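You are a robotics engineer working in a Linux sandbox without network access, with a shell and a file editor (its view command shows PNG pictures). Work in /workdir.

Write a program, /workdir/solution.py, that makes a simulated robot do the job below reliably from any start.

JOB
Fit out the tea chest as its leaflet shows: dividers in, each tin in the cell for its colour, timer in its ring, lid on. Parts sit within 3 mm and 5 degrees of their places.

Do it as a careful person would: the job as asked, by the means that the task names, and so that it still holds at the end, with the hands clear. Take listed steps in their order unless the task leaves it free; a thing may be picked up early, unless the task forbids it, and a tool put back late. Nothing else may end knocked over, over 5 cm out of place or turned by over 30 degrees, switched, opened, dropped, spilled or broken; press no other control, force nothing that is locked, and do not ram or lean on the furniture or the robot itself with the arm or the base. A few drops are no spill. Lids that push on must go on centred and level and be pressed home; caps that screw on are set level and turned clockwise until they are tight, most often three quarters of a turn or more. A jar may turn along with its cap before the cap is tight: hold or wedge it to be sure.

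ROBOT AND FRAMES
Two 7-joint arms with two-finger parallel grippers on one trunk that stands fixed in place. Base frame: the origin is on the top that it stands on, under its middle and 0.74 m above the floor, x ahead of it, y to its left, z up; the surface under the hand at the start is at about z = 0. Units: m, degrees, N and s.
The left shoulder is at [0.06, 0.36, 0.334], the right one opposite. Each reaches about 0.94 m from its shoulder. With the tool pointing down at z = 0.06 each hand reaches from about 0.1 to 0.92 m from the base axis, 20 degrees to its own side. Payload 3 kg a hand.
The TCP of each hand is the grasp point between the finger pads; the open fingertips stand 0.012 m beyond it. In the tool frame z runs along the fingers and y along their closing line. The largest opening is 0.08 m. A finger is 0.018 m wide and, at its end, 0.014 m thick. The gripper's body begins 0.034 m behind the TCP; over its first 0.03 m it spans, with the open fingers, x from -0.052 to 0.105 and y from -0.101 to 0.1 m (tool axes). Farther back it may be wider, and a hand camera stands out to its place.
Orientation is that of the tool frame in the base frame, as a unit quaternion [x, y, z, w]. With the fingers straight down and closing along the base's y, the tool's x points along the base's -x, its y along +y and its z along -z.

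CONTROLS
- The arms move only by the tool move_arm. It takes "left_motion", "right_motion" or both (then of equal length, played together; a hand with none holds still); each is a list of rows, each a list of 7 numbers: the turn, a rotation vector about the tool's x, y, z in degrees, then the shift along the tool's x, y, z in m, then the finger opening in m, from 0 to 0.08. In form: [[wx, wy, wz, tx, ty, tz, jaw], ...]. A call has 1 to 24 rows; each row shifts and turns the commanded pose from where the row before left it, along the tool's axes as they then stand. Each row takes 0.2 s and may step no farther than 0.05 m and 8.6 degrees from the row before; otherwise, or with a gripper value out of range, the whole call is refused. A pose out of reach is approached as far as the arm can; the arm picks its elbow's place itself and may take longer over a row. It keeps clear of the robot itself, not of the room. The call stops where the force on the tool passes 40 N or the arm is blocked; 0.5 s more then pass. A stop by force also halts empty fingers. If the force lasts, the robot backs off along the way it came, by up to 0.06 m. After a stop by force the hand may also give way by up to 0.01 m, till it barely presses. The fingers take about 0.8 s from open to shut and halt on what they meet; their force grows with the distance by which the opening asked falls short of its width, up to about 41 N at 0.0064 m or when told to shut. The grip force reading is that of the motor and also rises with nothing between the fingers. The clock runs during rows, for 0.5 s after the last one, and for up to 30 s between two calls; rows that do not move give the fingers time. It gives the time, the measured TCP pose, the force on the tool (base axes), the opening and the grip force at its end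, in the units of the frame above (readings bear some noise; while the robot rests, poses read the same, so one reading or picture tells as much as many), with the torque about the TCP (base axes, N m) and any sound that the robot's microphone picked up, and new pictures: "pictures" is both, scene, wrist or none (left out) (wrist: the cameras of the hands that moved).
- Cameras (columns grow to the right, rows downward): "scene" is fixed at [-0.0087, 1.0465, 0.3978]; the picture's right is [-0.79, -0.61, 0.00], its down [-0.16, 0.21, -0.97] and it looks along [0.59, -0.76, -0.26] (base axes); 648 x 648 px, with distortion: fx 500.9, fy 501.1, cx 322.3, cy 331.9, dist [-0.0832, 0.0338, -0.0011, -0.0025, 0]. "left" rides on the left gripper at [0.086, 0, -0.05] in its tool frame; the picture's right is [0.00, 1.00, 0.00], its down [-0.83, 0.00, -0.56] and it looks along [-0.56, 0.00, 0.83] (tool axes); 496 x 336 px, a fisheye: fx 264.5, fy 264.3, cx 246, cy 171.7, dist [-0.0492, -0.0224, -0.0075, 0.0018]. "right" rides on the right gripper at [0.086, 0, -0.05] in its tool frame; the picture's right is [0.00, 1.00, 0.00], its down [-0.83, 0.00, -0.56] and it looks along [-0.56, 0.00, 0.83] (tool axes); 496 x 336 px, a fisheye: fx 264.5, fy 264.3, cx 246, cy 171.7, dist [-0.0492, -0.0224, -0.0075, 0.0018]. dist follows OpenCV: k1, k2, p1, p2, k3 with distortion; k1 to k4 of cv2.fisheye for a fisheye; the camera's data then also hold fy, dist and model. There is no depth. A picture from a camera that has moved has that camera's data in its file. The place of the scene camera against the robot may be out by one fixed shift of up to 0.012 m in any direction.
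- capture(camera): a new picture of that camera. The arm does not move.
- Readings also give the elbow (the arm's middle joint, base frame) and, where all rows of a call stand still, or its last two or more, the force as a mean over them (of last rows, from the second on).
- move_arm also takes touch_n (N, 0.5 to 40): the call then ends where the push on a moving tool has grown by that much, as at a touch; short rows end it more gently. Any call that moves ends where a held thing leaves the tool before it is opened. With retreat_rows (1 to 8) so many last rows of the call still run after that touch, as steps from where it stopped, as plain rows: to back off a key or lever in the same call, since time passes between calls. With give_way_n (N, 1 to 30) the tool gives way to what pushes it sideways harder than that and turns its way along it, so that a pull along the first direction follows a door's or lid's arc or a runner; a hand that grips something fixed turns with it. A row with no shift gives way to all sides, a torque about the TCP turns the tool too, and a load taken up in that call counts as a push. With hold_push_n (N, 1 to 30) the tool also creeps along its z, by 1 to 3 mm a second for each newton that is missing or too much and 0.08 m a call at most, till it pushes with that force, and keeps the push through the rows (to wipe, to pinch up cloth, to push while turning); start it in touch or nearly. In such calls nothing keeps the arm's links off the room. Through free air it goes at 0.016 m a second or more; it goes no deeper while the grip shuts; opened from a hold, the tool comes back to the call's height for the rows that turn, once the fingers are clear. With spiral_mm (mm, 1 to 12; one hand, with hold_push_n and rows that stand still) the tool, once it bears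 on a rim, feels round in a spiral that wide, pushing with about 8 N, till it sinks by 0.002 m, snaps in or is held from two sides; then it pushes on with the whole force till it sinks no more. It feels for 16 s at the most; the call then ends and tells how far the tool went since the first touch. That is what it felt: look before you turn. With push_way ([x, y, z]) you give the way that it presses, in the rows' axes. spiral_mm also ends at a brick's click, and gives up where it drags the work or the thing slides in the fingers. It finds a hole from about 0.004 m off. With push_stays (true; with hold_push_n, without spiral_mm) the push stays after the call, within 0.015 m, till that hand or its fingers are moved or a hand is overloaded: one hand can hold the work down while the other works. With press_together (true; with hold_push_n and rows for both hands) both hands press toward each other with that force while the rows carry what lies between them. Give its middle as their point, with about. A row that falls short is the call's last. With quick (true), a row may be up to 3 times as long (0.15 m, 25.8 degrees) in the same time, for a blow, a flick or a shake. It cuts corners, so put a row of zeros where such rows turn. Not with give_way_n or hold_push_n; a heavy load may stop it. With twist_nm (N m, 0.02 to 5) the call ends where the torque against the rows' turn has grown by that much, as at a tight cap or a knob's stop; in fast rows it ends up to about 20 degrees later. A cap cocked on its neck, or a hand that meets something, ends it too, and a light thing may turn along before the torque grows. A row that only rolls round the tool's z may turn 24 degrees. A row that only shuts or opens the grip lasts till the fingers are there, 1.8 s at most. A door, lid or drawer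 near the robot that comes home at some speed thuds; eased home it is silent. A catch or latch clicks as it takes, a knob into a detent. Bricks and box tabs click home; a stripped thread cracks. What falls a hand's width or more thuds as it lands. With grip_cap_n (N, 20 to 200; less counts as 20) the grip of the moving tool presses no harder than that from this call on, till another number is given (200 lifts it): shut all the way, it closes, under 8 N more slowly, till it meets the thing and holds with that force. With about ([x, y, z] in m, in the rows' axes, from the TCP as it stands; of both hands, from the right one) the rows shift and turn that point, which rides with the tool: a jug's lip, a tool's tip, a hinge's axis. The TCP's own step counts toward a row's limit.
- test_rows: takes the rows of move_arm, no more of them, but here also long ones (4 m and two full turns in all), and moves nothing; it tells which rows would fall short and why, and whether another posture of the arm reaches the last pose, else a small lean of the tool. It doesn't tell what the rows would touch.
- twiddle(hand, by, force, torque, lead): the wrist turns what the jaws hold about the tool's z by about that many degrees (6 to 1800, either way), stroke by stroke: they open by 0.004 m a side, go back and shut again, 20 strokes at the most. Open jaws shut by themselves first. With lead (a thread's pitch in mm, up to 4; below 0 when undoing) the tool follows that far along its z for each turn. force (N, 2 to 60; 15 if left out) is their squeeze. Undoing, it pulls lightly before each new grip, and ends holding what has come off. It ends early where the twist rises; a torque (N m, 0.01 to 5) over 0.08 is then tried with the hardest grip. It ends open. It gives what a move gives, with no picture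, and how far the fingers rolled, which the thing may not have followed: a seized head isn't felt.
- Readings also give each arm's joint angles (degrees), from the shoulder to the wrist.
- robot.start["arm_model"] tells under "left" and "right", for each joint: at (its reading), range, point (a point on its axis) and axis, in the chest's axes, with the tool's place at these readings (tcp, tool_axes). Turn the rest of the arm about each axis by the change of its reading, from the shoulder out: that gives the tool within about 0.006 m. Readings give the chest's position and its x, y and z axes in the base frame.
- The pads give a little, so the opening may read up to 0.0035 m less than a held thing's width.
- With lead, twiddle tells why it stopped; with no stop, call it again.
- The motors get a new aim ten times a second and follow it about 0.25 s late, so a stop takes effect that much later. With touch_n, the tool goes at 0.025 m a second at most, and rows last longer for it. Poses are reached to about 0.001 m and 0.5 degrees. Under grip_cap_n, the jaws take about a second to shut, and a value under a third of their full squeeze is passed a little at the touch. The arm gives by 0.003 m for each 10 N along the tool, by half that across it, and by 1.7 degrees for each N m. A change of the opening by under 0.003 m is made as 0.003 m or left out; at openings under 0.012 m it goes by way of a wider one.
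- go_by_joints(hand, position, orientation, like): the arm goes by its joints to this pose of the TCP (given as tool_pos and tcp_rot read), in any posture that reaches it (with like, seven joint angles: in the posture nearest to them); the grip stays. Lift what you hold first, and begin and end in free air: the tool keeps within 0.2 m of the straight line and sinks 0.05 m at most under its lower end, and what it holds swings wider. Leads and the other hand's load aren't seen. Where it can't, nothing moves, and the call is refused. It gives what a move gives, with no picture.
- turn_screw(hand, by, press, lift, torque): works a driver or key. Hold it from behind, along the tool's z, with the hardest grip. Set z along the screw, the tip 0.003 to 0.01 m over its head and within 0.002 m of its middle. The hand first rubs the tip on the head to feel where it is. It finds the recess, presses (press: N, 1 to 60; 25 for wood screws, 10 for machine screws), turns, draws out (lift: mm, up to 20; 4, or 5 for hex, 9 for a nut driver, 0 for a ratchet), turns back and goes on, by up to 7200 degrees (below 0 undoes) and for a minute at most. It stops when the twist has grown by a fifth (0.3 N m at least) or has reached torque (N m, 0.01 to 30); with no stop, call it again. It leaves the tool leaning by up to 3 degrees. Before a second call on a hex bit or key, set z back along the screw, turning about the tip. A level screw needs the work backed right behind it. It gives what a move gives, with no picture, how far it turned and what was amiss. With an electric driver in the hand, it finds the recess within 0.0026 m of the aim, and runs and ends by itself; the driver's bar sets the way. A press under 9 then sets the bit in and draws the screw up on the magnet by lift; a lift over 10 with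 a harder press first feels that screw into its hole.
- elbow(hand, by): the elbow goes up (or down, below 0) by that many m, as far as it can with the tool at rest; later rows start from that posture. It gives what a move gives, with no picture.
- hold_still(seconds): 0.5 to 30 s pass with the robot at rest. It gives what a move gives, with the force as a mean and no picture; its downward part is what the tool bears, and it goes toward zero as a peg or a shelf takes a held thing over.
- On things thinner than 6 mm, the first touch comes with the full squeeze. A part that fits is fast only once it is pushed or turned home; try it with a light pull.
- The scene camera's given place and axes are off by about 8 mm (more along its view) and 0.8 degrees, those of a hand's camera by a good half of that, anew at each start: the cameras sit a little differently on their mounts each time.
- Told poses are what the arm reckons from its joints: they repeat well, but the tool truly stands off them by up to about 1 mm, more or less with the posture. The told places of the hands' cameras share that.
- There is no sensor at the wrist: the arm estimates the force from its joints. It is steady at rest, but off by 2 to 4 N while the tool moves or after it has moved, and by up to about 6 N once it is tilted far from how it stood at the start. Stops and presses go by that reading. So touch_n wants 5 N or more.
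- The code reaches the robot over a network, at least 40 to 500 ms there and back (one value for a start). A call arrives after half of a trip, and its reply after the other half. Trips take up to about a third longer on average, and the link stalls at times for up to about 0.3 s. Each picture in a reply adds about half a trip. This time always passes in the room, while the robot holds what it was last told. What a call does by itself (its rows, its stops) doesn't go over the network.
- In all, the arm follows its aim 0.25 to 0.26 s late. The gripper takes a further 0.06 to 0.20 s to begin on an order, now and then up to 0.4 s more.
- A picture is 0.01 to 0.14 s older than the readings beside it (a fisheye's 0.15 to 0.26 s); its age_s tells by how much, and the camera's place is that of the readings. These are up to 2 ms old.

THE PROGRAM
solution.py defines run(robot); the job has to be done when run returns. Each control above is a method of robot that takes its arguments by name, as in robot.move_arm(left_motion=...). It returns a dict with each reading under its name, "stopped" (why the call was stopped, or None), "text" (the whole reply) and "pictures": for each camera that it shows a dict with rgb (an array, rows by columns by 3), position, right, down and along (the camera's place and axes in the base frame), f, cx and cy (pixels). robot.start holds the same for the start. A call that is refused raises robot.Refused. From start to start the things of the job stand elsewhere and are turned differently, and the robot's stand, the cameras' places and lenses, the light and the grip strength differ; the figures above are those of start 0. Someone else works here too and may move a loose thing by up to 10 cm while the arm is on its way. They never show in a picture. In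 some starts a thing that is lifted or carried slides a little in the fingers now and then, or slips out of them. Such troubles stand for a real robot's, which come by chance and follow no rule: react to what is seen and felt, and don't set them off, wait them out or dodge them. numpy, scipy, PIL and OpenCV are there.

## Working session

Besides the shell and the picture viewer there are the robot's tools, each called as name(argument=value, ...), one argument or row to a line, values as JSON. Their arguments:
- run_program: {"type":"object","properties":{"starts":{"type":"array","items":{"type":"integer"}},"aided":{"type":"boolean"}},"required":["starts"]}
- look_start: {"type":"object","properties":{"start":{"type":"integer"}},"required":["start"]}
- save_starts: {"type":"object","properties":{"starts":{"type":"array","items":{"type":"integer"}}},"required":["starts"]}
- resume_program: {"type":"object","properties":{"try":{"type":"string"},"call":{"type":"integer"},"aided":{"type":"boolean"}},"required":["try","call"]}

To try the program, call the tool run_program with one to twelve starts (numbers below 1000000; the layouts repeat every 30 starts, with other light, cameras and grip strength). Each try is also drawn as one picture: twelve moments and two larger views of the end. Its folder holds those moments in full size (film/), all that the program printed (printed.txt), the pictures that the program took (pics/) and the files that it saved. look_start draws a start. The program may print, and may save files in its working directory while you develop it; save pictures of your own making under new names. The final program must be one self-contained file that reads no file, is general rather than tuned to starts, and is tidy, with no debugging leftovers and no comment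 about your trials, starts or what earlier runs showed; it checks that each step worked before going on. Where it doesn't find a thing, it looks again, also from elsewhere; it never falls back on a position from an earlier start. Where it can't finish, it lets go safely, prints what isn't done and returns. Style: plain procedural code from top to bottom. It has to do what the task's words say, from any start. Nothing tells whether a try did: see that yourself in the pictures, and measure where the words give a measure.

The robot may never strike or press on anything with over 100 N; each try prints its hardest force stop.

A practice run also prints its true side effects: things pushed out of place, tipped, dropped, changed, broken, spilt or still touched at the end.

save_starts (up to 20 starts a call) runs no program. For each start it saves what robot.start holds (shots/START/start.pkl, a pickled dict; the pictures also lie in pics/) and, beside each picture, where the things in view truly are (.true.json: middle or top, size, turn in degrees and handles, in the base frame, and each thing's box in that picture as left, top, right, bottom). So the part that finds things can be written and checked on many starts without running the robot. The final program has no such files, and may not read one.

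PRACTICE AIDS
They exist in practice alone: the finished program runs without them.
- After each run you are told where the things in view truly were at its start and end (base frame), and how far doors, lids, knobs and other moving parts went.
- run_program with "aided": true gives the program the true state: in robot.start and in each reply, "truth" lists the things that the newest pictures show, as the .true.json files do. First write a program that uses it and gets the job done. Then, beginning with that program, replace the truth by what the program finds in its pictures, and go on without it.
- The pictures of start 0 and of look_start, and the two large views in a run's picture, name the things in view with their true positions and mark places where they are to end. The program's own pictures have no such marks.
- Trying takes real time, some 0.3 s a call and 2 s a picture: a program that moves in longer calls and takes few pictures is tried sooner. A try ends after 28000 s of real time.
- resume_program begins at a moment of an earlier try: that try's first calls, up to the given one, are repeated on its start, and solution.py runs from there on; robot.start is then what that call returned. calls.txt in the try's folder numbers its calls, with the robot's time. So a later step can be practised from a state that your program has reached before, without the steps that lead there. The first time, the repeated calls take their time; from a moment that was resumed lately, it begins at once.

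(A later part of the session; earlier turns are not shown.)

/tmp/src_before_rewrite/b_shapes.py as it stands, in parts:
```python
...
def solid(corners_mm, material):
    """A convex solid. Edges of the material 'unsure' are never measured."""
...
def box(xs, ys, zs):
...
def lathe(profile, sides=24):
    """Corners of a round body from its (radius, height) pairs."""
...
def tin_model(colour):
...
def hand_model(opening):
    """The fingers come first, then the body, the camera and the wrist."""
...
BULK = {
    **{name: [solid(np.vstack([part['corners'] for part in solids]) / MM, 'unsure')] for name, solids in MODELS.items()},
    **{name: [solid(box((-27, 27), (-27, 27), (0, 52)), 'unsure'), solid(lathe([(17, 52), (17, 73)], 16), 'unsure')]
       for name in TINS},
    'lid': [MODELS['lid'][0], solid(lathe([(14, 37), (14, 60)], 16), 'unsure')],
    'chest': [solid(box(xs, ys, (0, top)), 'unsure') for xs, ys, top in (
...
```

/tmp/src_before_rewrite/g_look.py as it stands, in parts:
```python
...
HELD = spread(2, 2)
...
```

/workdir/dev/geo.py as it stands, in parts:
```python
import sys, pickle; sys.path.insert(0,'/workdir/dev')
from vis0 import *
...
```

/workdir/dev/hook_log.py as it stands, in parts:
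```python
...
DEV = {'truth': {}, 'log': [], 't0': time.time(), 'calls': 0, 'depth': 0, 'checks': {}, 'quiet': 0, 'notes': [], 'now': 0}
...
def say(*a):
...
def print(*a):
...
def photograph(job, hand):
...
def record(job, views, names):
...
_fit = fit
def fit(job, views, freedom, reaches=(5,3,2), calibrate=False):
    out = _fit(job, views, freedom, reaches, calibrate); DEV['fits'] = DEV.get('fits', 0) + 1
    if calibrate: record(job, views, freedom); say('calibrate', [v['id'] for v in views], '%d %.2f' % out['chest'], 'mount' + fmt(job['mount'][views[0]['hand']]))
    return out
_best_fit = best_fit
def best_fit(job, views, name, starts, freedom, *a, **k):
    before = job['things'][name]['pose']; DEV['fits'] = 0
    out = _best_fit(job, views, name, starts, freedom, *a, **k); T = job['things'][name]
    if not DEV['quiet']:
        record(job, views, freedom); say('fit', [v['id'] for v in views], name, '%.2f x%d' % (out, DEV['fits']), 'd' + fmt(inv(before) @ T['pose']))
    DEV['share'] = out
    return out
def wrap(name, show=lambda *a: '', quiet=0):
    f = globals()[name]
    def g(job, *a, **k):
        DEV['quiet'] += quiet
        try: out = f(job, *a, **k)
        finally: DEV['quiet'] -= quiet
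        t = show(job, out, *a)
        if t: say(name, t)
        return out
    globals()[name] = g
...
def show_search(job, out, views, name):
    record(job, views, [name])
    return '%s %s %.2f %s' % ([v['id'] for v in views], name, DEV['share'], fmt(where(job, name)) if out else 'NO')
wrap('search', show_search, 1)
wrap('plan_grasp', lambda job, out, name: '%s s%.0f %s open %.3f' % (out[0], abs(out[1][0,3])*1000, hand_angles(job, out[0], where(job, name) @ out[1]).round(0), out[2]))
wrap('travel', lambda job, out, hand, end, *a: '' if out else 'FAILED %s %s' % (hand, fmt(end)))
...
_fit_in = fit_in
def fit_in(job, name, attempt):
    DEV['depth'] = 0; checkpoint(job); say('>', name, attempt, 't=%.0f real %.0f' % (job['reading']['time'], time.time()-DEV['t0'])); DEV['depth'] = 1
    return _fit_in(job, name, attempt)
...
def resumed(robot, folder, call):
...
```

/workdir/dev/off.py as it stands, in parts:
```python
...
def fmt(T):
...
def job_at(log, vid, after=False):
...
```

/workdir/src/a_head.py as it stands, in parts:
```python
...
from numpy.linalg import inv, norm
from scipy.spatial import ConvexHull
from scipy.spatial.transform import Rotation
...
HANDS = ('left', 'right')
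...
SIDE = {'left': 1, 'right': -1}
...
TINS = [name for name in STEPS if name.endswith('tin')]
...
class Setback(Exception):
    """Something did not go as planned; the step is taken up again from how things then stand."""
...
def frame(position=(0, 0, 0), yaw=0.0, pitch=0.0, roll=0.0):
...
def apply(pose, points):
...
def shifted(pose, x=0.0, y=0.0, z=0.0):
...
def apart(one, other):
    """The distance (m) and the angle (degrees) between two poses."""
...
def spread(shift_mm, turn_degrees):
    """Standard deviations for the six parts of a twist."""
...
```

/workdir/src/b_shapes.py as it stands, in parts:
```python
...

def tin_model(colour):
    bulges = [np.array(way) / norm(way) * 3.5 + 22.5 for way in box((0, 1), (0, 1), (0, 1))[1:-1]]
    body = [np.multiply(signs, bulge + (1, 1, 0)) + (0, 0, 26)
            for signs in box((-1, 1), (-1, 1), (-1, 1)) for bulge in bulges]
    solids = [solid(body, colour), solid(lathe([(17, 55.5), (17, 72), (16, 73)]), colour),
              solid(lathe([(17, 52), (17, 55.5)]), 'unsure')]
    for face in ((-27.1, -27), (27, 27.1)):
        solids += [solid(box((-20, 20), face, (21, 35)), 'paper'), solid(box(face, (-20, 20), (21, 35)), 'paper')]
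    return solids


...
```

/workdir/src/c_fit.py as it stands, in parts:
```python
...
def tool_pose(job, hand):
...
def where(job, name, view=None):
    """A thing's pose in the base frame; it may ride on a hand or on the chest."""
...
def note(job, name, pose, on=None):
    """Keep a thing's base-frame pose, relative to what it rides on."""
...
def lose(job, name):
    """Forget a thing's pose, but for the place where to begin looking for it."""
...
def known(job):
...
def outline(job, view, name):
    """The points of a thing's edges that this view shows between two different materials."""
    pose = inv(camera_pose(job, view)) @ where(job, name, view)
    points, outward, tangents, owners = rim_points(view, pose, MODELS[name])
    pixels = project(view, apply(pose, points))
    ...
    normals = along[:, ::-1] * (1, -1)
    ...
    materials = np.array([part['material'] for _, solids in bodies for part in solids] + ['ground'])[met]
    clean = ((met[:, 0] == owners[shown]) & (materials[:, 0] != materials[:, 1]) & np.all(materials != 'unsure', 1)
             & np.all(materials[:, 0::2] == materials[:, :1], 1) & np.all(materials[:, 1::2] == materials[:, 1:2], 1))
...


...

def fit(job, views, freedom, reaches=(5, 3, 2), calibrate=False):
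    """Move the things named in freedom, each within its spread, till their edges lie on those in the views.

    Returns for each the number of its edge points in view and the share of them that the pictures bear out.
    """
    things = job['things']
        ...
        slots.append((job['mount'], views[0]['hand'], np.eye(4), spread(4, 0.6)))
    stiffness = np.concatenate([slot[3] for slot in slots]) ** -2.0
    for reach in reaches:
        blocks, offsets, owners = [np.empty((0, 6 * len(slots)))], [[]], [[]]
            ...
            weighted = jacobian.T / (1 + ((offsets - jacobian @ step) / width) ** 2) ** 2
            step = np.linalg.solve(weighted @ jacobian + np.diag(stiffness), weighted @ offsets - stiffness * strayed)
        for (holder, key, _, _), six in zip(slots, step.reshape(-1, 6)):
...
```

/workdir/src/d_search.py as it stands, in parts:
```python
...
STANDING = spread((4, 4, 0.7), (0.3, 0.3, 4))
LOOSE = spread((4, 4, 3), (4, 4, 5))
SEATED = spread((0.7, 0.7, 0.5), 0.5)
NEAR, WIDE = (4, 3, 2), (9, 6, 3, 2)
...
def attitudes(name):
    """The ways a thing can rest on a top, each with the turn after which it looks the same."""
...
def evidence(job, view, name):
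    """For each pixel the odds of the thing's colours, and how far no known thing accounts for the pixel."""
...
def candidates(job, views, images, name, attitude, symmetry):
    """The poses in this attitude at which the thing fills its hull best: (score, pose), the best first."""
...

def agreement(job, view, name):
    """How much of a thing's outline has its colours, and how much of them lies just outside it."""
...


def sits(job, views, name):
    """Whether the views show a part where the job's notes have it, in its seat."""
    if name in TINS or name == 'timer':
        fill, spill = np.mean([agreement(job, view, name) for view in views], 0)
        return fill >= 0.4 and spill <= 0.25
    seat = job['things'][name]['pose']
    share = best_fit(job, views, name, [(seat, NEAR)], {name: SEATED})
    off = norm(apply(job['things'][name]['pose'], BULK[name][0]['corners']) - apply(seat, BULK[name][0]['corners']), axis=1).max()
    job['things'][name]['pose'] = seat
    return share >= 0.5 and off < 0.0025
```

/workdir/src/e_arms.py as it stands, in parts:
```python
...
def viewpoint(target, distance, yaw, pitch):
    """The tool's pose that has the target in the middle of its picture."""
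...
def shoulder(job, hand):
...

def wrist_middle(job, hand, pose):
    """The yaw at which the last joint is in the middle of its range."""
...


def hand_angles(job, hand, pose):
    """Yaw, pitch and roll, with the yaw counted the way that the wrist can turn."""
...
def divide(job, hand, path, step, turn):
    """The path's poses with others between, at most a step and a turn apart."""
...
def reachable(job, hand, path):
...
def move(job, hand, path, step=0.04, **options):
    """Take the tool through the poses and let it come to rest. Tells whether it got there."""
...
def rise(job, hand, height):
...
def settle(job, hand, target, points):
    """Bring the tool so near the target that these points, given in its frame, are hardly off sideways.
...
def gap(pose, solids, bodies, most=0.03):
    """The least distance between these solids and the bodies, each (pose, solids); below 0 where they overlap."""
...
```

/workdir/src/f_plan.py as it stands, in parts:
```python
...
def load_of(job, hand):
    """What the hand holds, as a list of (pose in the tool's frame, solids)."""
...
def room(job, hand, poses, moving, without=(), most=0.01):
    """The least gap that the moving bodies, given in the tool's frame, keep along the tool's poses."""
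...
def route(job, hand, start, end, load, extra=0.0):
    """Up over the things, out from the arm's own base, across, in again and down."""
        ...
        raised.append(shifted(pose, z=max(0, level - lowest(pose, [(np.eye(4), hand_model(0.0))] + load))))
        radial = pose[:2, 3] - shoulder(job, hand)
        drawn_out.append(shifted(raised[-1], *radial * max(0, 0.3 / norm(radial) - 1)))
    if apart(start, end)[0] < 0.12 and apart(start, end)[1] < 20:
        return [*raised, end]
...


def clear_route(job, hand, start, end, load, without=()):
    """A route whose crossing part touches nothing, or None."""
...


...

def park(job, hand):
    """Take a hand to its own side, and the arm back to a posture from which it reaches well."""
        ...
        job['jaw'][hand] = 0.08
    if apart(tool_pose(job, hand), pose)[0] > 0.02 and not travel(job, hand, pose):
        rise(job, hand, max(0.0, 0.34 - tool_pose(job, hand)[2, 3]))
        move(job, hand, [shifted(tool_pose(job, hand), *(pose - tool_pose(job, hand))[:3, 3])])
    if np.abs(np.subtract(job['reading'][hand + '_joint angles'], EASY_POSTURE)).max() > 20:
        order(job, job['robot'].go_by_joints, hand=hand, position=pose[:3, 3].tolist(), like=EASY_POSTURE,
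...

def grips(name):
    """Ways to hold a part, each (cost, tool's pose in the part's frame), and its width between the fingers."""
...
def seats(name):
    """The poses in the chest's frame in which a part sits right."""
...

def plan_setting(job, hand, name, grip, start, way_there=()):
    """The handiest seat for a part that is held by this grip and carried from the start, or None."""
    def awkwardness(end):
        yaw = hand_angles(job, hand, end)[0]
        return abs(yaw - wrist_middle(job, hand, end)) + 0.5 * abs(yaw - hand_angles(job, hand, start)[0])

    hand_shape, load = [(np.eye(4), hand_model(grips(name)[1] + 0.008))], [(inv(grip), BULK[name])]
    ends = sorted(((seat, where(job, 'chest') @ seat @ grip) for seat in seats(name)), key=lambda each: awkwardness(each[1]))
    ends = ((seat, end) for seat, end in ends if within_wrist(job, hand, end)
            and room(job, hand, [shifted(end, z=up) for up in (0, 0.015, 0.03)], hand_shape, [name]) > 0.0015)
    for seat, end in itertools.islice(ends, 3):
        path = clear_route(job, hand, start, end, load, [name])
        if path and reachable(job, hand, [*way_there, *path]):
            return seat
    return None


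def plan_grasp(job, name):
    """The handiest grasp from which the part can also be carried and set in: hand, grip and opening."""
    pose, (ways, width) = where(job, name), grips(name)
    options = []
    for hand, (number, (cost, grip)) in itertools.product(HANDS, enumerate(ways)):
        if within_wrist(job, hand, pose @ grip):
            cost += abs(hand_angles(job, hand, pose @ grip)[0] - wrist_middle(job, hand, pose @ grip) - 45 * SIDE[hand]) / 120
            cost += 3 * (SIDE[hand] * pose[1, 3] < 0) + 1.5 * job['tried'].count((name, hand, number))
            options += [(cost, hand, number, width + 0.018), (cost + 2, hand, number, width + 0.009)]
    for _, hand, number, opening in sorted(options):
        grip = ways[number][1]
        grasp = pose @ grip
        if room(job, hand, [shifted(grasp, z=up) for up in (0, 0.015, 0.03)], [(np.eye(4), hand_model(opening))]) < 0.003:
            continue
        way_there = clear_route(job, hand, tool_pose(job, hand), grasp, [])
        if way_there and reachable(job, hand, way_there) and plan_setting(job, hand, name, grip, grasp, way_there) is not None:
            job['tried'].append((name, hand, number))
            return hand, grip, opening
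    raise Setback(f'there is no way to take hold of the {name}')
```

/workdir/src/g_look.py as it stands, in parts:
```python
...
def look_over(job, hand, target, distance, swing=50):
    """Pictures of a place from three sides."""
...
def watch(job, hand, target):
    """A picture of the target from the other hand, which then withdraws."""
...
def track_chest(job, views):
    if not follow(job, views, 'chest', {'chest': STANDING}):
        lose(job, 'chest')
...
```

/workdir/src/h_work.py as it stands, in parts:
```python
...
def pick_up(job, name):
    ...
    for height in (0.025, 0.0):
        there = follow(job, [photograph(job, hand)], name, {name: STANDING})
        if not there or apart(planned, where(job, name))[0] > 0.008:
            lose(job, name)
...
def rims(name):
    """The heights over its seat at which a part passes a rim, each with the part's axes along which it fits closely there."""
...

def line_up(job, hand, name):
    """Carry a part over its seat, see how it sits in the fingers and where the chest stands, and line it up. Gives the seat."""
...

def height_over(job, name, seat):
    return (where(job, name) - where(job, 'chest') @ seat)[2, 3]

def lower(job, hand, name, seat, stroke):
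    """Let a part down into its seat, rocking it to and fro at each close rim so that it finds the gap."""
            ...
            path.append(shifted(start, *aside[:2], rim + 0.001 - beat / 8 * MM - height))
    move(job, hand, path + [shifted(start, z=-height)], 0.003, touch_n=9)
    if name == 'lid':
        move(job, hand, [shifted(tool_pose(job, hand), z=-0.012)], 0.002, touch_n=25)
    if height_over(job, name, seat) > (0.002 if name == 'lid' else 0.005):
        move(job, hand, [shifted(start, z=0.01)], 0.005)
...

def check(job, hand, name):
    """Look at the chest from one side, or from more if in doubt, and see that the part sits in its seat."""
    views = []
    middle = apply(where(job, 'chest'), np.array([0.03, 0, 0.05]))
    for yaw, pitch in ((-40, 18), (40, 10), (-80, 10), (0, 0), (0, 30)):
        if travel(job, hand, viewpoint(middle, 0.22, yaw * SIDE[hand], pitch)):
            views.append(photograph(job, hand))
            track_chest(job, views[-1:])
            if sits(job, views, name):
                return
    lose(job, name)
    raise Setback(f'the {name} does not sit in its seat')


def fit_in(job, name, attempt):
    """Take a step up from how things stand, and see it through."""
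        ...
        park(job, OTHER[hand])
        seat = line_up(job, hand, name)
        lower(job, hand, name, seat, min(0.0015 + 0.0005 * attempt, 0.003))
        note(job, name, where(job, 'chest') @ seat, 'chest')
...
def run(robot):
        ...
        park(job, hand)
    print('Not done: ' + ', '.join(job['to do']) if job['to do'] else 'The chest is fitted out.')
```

View /workdir/v/o1.png

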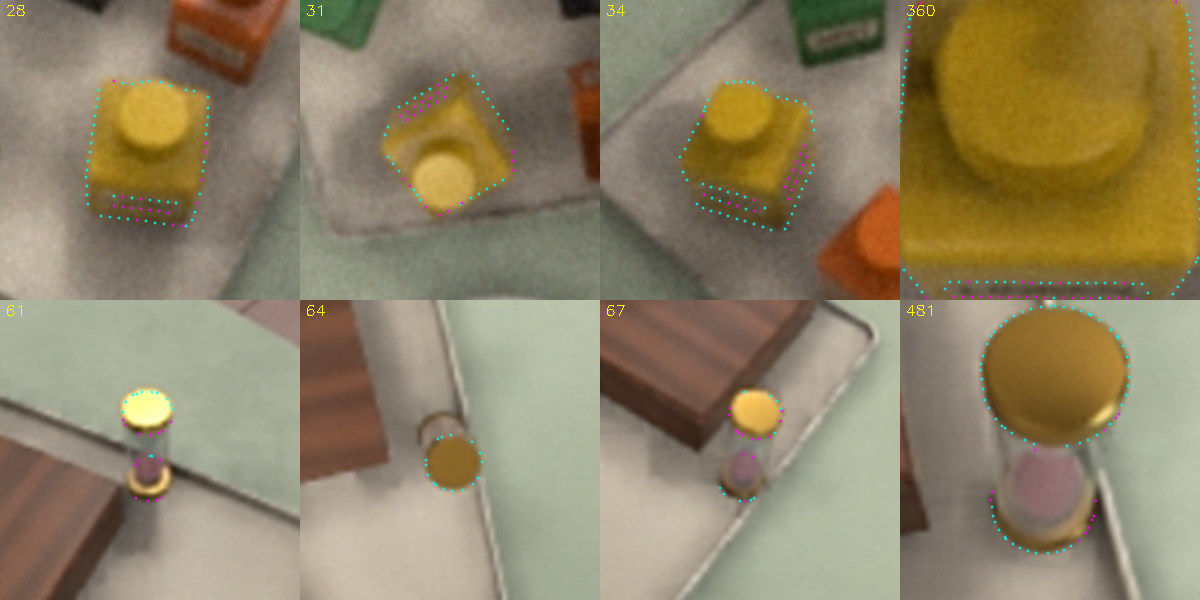

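View /workdir/v/o.png

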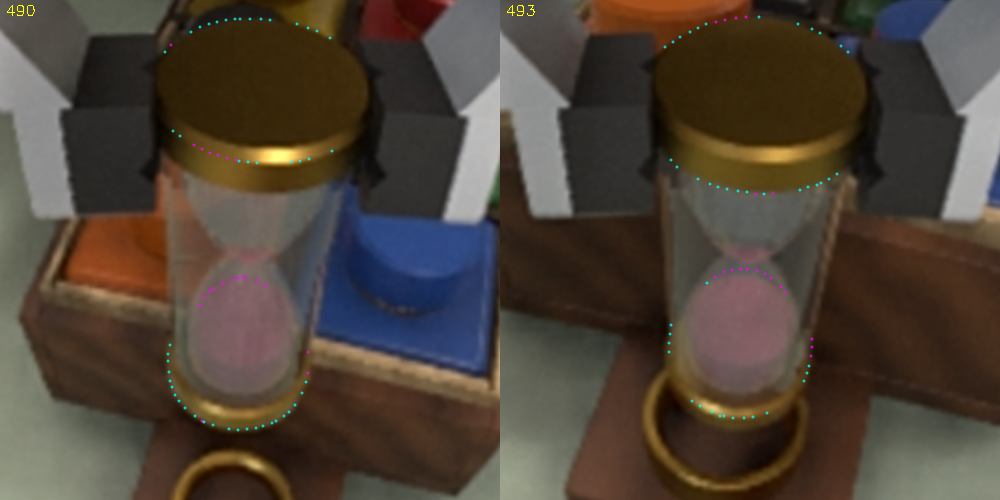

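```bash
cd /workdir && cat > dev/sub.py <<'E'
def sub(path, old, new):
    path='/workdir/src/'+path; s=open(path).read(); assert s.count(old)==1,(path,old,s.count(old)); open(path,'w').write(s.replace(old,new))
def swap(path, start, end, new):
    path='/workdir/src/'+path; s=open(path).read(); a=s.index(start); b=s.index(end,a+1) if end else len(s); open(path,'w').write(s[:a]+new+s[b:])
E
python - <<'P'
import sys; sys.path.insert(0,'/workdir/dev')
from sub import *
sub('b_shapes.py', '''              solid(lathe([(17, 52), (17, 55.5)]), 'unsure')]
''', '''              solid(lathe([(17, 52), (17, 55.5)]), 'unsure'),
              solid(box((-16, 16), (-27.2, 27.2), (24, 32)), 'unsure'), solid(box((-27.2, 27.2), (-16, 16), (24, 32)), 'unsure')]
''')
sub('b_shapes.py', 'def tin_model(colour):\n', 'def tin_model(colour):\n    """Body, cap, collar, the labels\' print and the labels."""\n')
sub('c_fit.py', "np.all(materials != 'unsure', 1)", "~np.isin(materials, ('unsure', 'sand')).any(1)")
sub('c_fit.py', '''    Returns for each the number''', '''    The spread of a held thing is taken about the tool's axes. Returns for each thing the number''')
sub('c_fit.py', " of its edge points in view and the share of them that the pictures bear out.", "\n    of its edge points in view and the share of them that the pictures bear out.")
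sub('c_fit.py', '''    stiffness = np.concatenate([slot[3] for slot in slots]) ** -2.0
''', '''    stiffness = block_diag(*(firmness(loose, expected if holder.get('on') in HANDS else np.eye(4)) for holder, _, expected, loose in slots))
''')
sub('c_fit.py', "np.diag(stiffness), weighted @ offsets - stiffness * strayed)", "stiffness, weighted @ offsets - stiffness @ strayed)")
sub('c_fit.py', "def fit(job, views, freedom, reaches=(5, 3, 2), calibrate=False):", '''def firmness(loose, pose):
    """The weight on a body's own twist, for a spread that is given in the frame in which it has this pose."""
    turn = pose[:3, :3]
    scaled = np.block([[turn, np.cross(pose[:3, 3], turn.T).T], [np.zeros((3, 3)), turn]]) / loose[:, None]
    return scaled.T @ scaled


def fit(job, views, freedom, reaches, calibrate=False):''')
sub('a_head.py', "from scipy.spatial import ConvexHull", "from scipy.linalg import block_diag\nfrom scipy.spatial import ConvexHull")
sub('d_search.py', "SEATED = ", "HELD = spread((1.5, 1, 1.5), (0.7, 2, 1.5))\nSEATED = ")
swap('d_search.py', 'def best_fit(', 'def agreement(', '''def best_fit(job, views, name, poses, freedom, reaches, to_beat=0.0):
    """Fit a thing from each of these poses and keep the fit that is borne out best, if it beats the given share.

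    Gives the share of its edges that are borne out, or 0 where nothing was changed.
    """
    before = {each: job['things'][each]['pose'] for each in freedom}
    best = (-np.inf, 0.0, before)
    for pose in poses:
        for each in freedom:
            job['things'][each]['pose'] = pose if each == name else before[each]
        count, share = fit(job, views, freedom, reaches)[name]
        if count >= 25 and share > to_beat and count * (share - 0.5) > best[0]:
            best = (count * (share - 0.5), share, {each: job['things'][each]['pose'] for each in freedom})
    for each, pose in best[2].items():
        job['things'][each]['pose'] = pose
    return best[1]


def follow(job, views, name, freedom):
    """Fit a thing anew where it is thought to be, or else close by. Gives the share of its edges that are borne out."""
    pose = job['things'][name]['pose']
    share = best_fit(job, views, name, [pose], freedom, NEAR)
    if share >= 0.75:
        return share
    if job['things'][name]['on'] in HANDS:
        others = [frame((0, 0, slide), pitch=swing) @ pose for swing in (0, 6, -6, 13, -13, 22, -22) for slide in (0, 0.006)]
    else:
        others = [shifted(pose, x, y) for x, y in ((0, 0), (0.007, 0), (-0.007, 0), (0, 0.007), (0, -0.007))]
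    return best_fit(job, views, name, others, freedom, WIDE, share + 0.12) or share


def search(job, views, name):
    """Find a thing anywhere on the table in these views. Tells whether it is there; a doubtful sighting is kept as a lead."""
    images = [evidence(job, view, name) for view in views]
    others = [(where(job, other), BULK[other]) for other in known(job)]
    freedom, share = {name: LOOSE if name in TINS else spread((8, 8, 2), (0.5, 0.5, 5))}, 0.0
    note(job, name, np.eye(4))
    for attitude, symmetry in attitudes(name):
        if share < 0.8:
            poses = [pose for pose in candidates(job, views, images, name, attitude, symmetry) if gap(pose, BULK[name], others) > -0.012]
            share = best_fit(job, views, name, poses, freedom, WIDE, share) or share
            if 'divider' in name and share:
                share = best_fit(job, views, name, [where(job, name) @ frame((x, 0, 0)) for x in (0, -0.008, 0.008)], freedom, NEAR)
    if share >= (0.72 if 'divider' in name else 0.58):
        return True
    if share > 0.4:
        lose(job, name)
    else:
        del job['things'][name]
    return False


''')
swap('d_search.py', 'def sits(', None, '''def sits(job, views, name):
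    """Whether the views show a part where the job's notes have it, in its seat."""
    if name in TINS or name == 'timer':
        fill, spill = np.mean([agreement(job, view, name) for view in views], 0)
        return fill >= 0.4 and spill <= 0.25
    seat, corners = job['things'][name]['pose'], BULK[name][0]['corners']
    share = best_fit(job, views, name, [seat], {name: LOOSE if name == 'lid' else SEATED}, NEAR)
    off = norm(apply(job['things'][name]['pose'], corners) - apply(seat, corners), axis=1).max()
    job['things'][name]['pose'] = seat
    return share >= 0.5 and off < 0.003
''')
sub('e_arms.py', '''def wrist_middle(''', '''def cramp(job, hand, pose):
    """By how much the wrist would be too near the shoulder for the elbow to stay up."""
    offset = apply(inv(pose), np.array([*shoulder(job, hand), job['robot'].start['chest position'][2]])) + (0, 0, 0.212)
    return max(0, 0.24 - np.hypot(offset[2], norm(offset[:2]) - 0.088))


def wrist_middle(''')
swap('f_plan.py', 'def clear_route(', 'def park(', '''def clear_routes(job, hand, start, end, load, without=()):
    """Routes whose crossing part touches nothing, the lowest first."""
    moving = [(np.eye(4), hand_model(0.08))] + load
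    for extra in (0.0, 0.06, 0.16):
        path = route(job, hand, start, end, load, extra)
        if room(job, hand, divide(job, hand, path[:-1], 0.03, 15), moving, without) > 0.008:
            yield path


def within_wrist(job, hand, pose):
    return abs(hand_angles(job, hand, pose)[0] - wrist_middle(job, hand, pose)) < 150


def travel(job, hand, end, step=0.04):
    """Go to a pose in free air by a route that is clear and within reach. Tells whether it got there."""
    if within_wrist(job, hand, end):
        for path in clear_routes(job, hand, tool_pose(job, hand), end, load_of(job, hand)):
            if reachable(job, hand, path):
                return move(job, hand, [path[0], *path[:-1], path[-2], end], step)
    return False


''')
sub('f_plan.py', '''    if apart(tool_pose(job, hand), pose)[0] > 0.02 and not travel(job, hand, pose):
        rise(job, hand, max(0.0, 0.34 - tool_pose(job, hand)[2, 3]))
        move(job, hand, [shifted(tool_pose(job, hand), *(pose - tool_pose(job, hand))[:3, 3])])
    if np.abs(''', '''    there = apart(tool_pose(job, hand), pose)[0] < 0.02 or travel(job, hand, pose)
    if not there:
        rise(job, hand, max(0.0, 0.4 - tool_pose(job, hand)[2, 3]))
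    if not there or np.abs(''')
sub('f_plan.py', '''        radial = pose[:2, 3] - shoulder(job, hand)
        drawn_out.append(shifted(raised[-1], *radial * max(0, 0.3 / norm(radial) - 1)))
''', '''        radial = pose[:2, 3] - shoulder(job, hand)
        drawn_out.append(shifted(raised[-1], *radial * max(0, 0.3 / norm(radial) - 1)))
''')
swap('f_plan.py', 'def plan_setting(', None, '''def plan_setting(job, hand, name, grip, start, way_there=()):
    """The handiest seat for a part held by this grip, and how far above it the fingers must let go; or None."""
    def awkwardness(end):
        yaw = hand_angles(job, hand, end)[0]
        return abs(yaw - wrist_middle(job, hand, end)) + 0.5 * abs(yaw - hand_angles(job, hand, start)[0]) + 5000 * cramp(job, hand, shifted(end, z=0.09))

    hand_shape, load = [(np.eye(4), hand_model(grips(name)[1] + 0.008))], [(inv(grip), BULK[name])]
    ends = [(seat, where(job, 'chest') @ seat @ grip) for seat in seats(name)]
    ends = sorted((each for each in ends if within_wrist(job, hand, each[1])), key=lambda each: awkwardness(each[1]))
    drops = (0.0,) if name in ('timer', 'lid') else (0.0, 0.006, 0.012, 0.02)
    free = ((seat, drop, shifted(end, z=drop)) for drop, (seat, end) in itertools.product(drops, ends)
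            if room(job, hand, [shifted(end, z=drop + up) for up in (0, 0.015, 0.03)], hand_shape, [name]) > 0.0015)
    for seat, drop, end in itertools.islice(free, 2 if way_there else 4):
        if any(reachable(job, hand, [*way_there, *path]) for path in clear_routes(job, hand, start, end, load, [name])):
            return seat, drop
    return None


def plan_grasp(job, name):
    """The handiest grasp from which the part can also be carried and set in: hand, grip and opening."""
    pose, (ways, width) = where(job, name), grips(name)
    options = []
    for hand, (number, (cost, grip)) in itertools.product(HANDS, enumerate(ways)):
        if within_wrist(job, hand, pose @ grip):
            cost += abs(hand_angles(job, hand, pose @ grip)[0] - wrist_middle(job, hand, pose @ grip) - 45 * SIDE[hand]) / 120
            cost += 100 * cramp(job, hand, shifted(pose @ grip, z=0.1))
            cost += 8 * (SIDE[hand] * pose[1, 3] < 0) + 1.5 * job['tried'].count((name, hand, number))
            options += [(cost, hand, number, width + 0.018), (cost + 2, hand, number, width + 0.009)]
    tested = set()
    for _, hand, number, opening in sorted(options):
        grip = ways[number][1]
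        steps_down = [shifted(pose @ grip, z=up) for up in (0, 0.015, 0.03)]
        if (hand, number) in tested or room(job, hand, steps_down, [(np.eye(4), hand_model(opening))]) < 0.003:
            continue
        tested.add((hand, number))
        way_there = next(clear_routes(job, hand, tool_pose(job, hand), pose @ grip, []), None)
        if way_there and reachable(job, hand, way_there) and plan_setting(job, hand, name, grip, pose @ grip, way_there):
            job['tried'].append((name, hand, number))
            return hand, grip, opening
    raise Setback(f'there is no way to take hold of the {name}')
''')
sub('g_look.py', "    if not follow(job, views, 'chest', {'chest': STANDING}):", "    if follow(job, views, 'chest', {'chest': STANDING}) < 0.52:")
sub('h_work.py', '''        there = follow(job, [photograph(job, hand)], name, {name: STANDING})
        if not there or apart''', '''        share = follow(job, [photograph(job, hand)], name, {name: STANDING})
        if share < 0.5 or apart''')
swap('h_work.py', 'def line_up(', 'def height_over(', '''def line_up(job, hand, name, seat):
    """Carry a part over its seat, see how it sits in the fingers and where the chest stands, and line it up."""
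    def over_seat(height, turn=0):
        return shifted(where(job, 'chest') @ seat @ frame(yaw=turn), z=height) @ inv(thing['pose'])

    thing, high, entry = job['things'][name], 0.1 - seat[2, 3], rims(name)[0][0]
    # A hand's own camera sees a divider edge on and the lid from above, so the other hand looks at these from the side.
    watched = 'divider' in name or name == 'lid'
    if not any(travel(job, hand, over_seat(high, turn), 0.03) for turn in ((-80, 80, -50, 50) if 'long' in name else (0,))):
        raise Setback(f'the {name} did not get over its seat')
    views = [photograph(job, hand)] + (watch(job, hand, where(job, name)[:3, 3]) if watched else [])
    track_chest(job, views)
    if follow(job, views, name, {name: HELD, 'chest': STANDING}) < 0.5:
        raise Setback(f'the {name} is not seen well in the fingers')
    if not (move(job, hand, [over_seat(high)], 0.02) and move(job, hand, [over_seat(entry + 0.012)], 0.005, touch_n=9)):
        raise Setback(f'the {name} did not get down to the chest')
    if name != 'lid':
        views = [photograph(job, hand)]
        track_chest(job, views)
        if name in TINS and follow(job, views, name, {name: HELD}) < 0.5:
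            raise Setback(f'the {name} is not seen well in the fingers')
    move(job, hand, [over_seat(entry + 0.004)], 0.003, touch_n=9)
    settle(job, hand, over_seat(entry + 0.004), apply(thing['pose'], BULK[name][0]['corners']))


''')
sub('h_work.py', "def lower(job, hand, name, seat, stroke):", "def lower(job, hand, name, seat, drop, stroke):")
sub('h_work.py', "[shifted(start, z=-height)], 0.003", "[shifted(start, z=drop - height)], 0.003")
sub('h_work.py', "> (0.002 if name == 'lid' else 0.005):", "> (0.002 if name == 'lid' else drop + 0.005):")
swap('h_work.py', 'def check(', 'def fit_in(', '''def check(job, hand, name):
    """See that a part sits in its seat: by one look, or by three for the lid and when in doubt."""
    middle = apply(where(job, 'chest'), np.array([0.03, 0, 0.05]))
    if name != 'lid' and travel(job, hand, viewpoint(middle, 0.22, -40 * SIDE[hand], 18)):
        views = [photograph(job, hand)]
        if follow(job, views, 'chest', {'chest': STANDING}) >= 0.55 and sits(job, views, name):
            return
    views = look_over(job, hand, middle, 0.24)
    track_chest(job, views)
    if not sits(job, views, name):
        lose(job, name)
        raise Setback(f'the {name} does not sit in its seat')


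''')
sub('h_work.py', '''        seat = line_up(job, hand, name)
        lower(job, hand, name, seat, min(''', '''        setting = plan_setting(job, hand, name, inv(job['things'][name]['pose']), tool_pose(job, hand))
        if not setting:
            park(job, hand)
            raise Setback(f'there is no way to the seat of the {name}')
        seat, drop = setting
        line_up(job, hand, name, seat)
        lower(job, hand, name, seat, drop, min(''')
P
python - <<'P'
s=open('/workdir/dev/hook_log.py').read()
a=s.index('_best_fit = best_fit'); b=s.index('def wrap(')
s=s[:a]+'''_best_fit = best_fit
def best_fit(job, views, name, poses, freedom, *a, **k):
    before = job['things'][name]['pose']
    out = _best_fit(job, views, name, poses, freedom, *a, **k); T = job['things'][name]
    if not DEV['quiet'] and (out or len(poses) == 1):
        record(job, views, freedom); say('fit' if len(poses) == 1 else 'REFIT', [v['id'] for v in views], name, '%.2f' % out, 'd' + fmt(inv(before) @ T['pose']))
    DEV['share'] = out or DEV.get('share', 0)
    return out
'''+s[b:]
s=s.replace("def fit(job, views, freedom, reaches=(5,3,2), calibrate=False):","def fit(job, views, freedom, reaches, calibrate=False):")
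s=s.replace("    record(job, views, [name])\n    return '%s %s %.2f %s' % ([v['id'] for v in views], name, DEV['share'],","    record(job, views, [name])\n    return '%s %s %.2f %s' % ([v['id'] for v in views], name, DEV.pop('share', 0),")
s=s.replace("wrap('plan_grasp', lambda job, out, name: '%s s%.0f %s open %.3f' % (out[0],","wrap('plan_grasp', lambda job, out, name: '%s cramp %.0f s%.0f %s open %.3f' % (out[0], 1000*cramp(job, out[0], shifted(where(job, name) @ out[1], z=0.1)),")
open('/workdir/dev/hook_log.py','w').write(s)
P
python -c "
import pickle; s=pickle.load(open('/workdir/shots/0/start.pkl','rb')); print([k for k in s if 'chest' in k or 'head' in k], s['chest position'])"
cat > /tmp/p.py <<'E'
import sys; sys.path.insert(0,'/workdir/dev')
from off import *
log=load('013_start0')
for vid,name in ((490,'timer'),(493,'timer'),(247,'red tin'),(395,'black tin'),(368,'yellow tin'),(301,'blue tin')):
    job,v=job_at(log,vid)
    if vid==493: job['things'][name]=job_at(log,490)[0]['things'][name]
    b=job['things'][name]['pose']; s=follow(job,[v],name,{name:HELD}); print(vid,name,'%.2f'%s,fmt(inv(b)@job['things'][name]['pose']))
    for sl,sw in ((0.004,0),(0,4),(0.003,-9),(0.008,15)):
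        r=job['things'][name]['pose']; job['things'][name]['pose']=frame((0,0,-sl),pitch=sw)@r; s=follow(job,[v],name,{name:HELD}); print('     ',sl,sw,'%.2f'%s,fmt(inv(r)@job['things'][name]['pose'])); job['things'][name]['pose']=r
job,v=job_at(log,590); vs=[job_at(log,i)[1] for i in (578,581,584)]; job=job_at(log,584,True)[0]
print(sits(job,vs,'lid'))
E
python /tmp/p.py; python dev/tsearch.py 0 2; dev/build.sh dev/hook_log.py
```

```text
['chest position', 'chest axes'] [-0.0001, -0.0001, 0.3338]
490 timer 0.68 (0.2 0.3 0.2 | 0.3 -0.2 0.5)
      0.004 0 0.73 (0.0 0.0 -0.1 | 0.1 0.1 0.1)
      0 4 0.72 (0.1 0.1 -0.3 | 0.0 0.4 0.2)
      0.003 -9 0.75 (0.1 0.0 -0.1 | 0.1 -0.0 0.2)
      0.008 15 0.66 (-0.2 0.0 0.5 | -0.0 -0.4 0.0)
493 timer 0.68 (0.5 -0.0 0.2 | 0.1 -0.5 0.0)
      0.004 0 0.89 (2.1 -0.1 -0.7 | -0.1 -1.2 -0.0)
      0 4 0.72 (-0.2 0.2 -0.0 | 0.2 0.2 0.2)
      0.003 -9 0.87 (2.2 -0.0 -0.8 | -0.0 -1.2 0.0)
      0.008 15 0.63 (1.2 -0.0 1.8 | 0.1 -2.1 0.0)
247 red tin 0.90 (0.0 -0.6 0.2 | -0.4 -0.1 -0.4)
      0.004 0 0.91 (-0.0 -0.1 0.2 | -0.1 -0.1 -0.2)
      0 4 0.89 (-0.1 -0.1 -0.0 | -0.1 0.1 -0.2)
      0.003 -9 0.91 (0.0 -0.1 0.1 | -0.1 -0.1 -0.1)
      0.008 15 0.92 (0.1 -0.2 0.5 | -0.1 -0.4 -0.2)
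395 black tin 0.77 (1.3 -0.8 0.3 | -0.4 -1.2 -0.0)
      0.004 0 0.75 (0.4 0.1 0.2 | -0.1 -0.6 0.2)
      0 4 0.78 (-0.1 0.0 -0.0 | 0.0 0.1 0.1)
      0.003 -9 0.79 (-0.1 0.1 -0.2 | 0.1 0.3 0.2)
      0.008 15 0.77 (-0.2 -0.0 0.2 | 0.0 0.1 0.0)
368 yellow tin 0.93 (1.1 -0.7 0.6 | -0.3 -0.9 -0.2)
      0.004 0 0.92 (-0.0 -0.1 0.3 | -0.1 -0.2 -0.1)
      0 4 0.94 (-0.1 -0.1 -0.0 | -0.0 0.1 -0.1)
      0.003 -9 0.94 (0.1 -0.0 0.0 | -0.1 -0.2 -0.0)
      0.008 15 0.94 (-0.0 -0.1 0.6 | -0.1 -0.3 -0.1)
301 blue tin 0.98 (1.1 -2.7 0.7 | -0.2 -0.6 -0.9)
      0.004 0 0.99 (0.0 -0.2 0.1 | -0.1 -0.0 -0.2)
      0 4 0.99 (-0.0 -0.2 -0.0 | -0.1 0.1 -0.2)
      0.003 -9 0.99 (0.1 -0.2 0.0 | -0.1 -0.3 -0.2)
      0.008 15 0.99 (0.1 -0.2 0.2 | -0.1 -0.3 -0.2)
True
start10 che(6,0,0) 0.91 lea(5,0,0) 0.68 red 0.98 gre 0.99 blu(3,0,2) 0.00 yel 0.00 bla(2,2,3) 0.84 ora 0.91 lid 0.83 lon 0.90 fir 0.90 sec 0.93 tim 0.84 31s
start0 che(3,1,0) 0.86 lea(5,0,0) 0.75 red(1,2,1) 0.95 gre 0.89 blu 0.96 yel 0.00 bla 0.97 ora 0.90 lid 0.77 lon 0.86 fir 0.94 sec 0.87 tim 0.00 32s
1223 lines
```

```bash
cd /workdir
cat > dev/sum.sh <<'E'
#!/bin/bash
# sum.sh run_number : setbacks and odd events of each start
for d in $(ls -d /workdir/runs/$1_start* | sort -V); do echo "== $(basename $d) $(grep ' end t=' $d/trace.txt | cut -c1-40)"; grep -E "PRINT|Trace|Error|out of reach|blocked|passed" $d/trace.txt | grep -v "fitted out" | cut -c1-${W:-110} | awk '{k=$0; sub(/^ *[0-9]+ +/,"",k); if(k!=p) print; p=k}' | head -${N:-6}; done
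E
chmod +x dev/sum.sh
```

```text
(no output)
```

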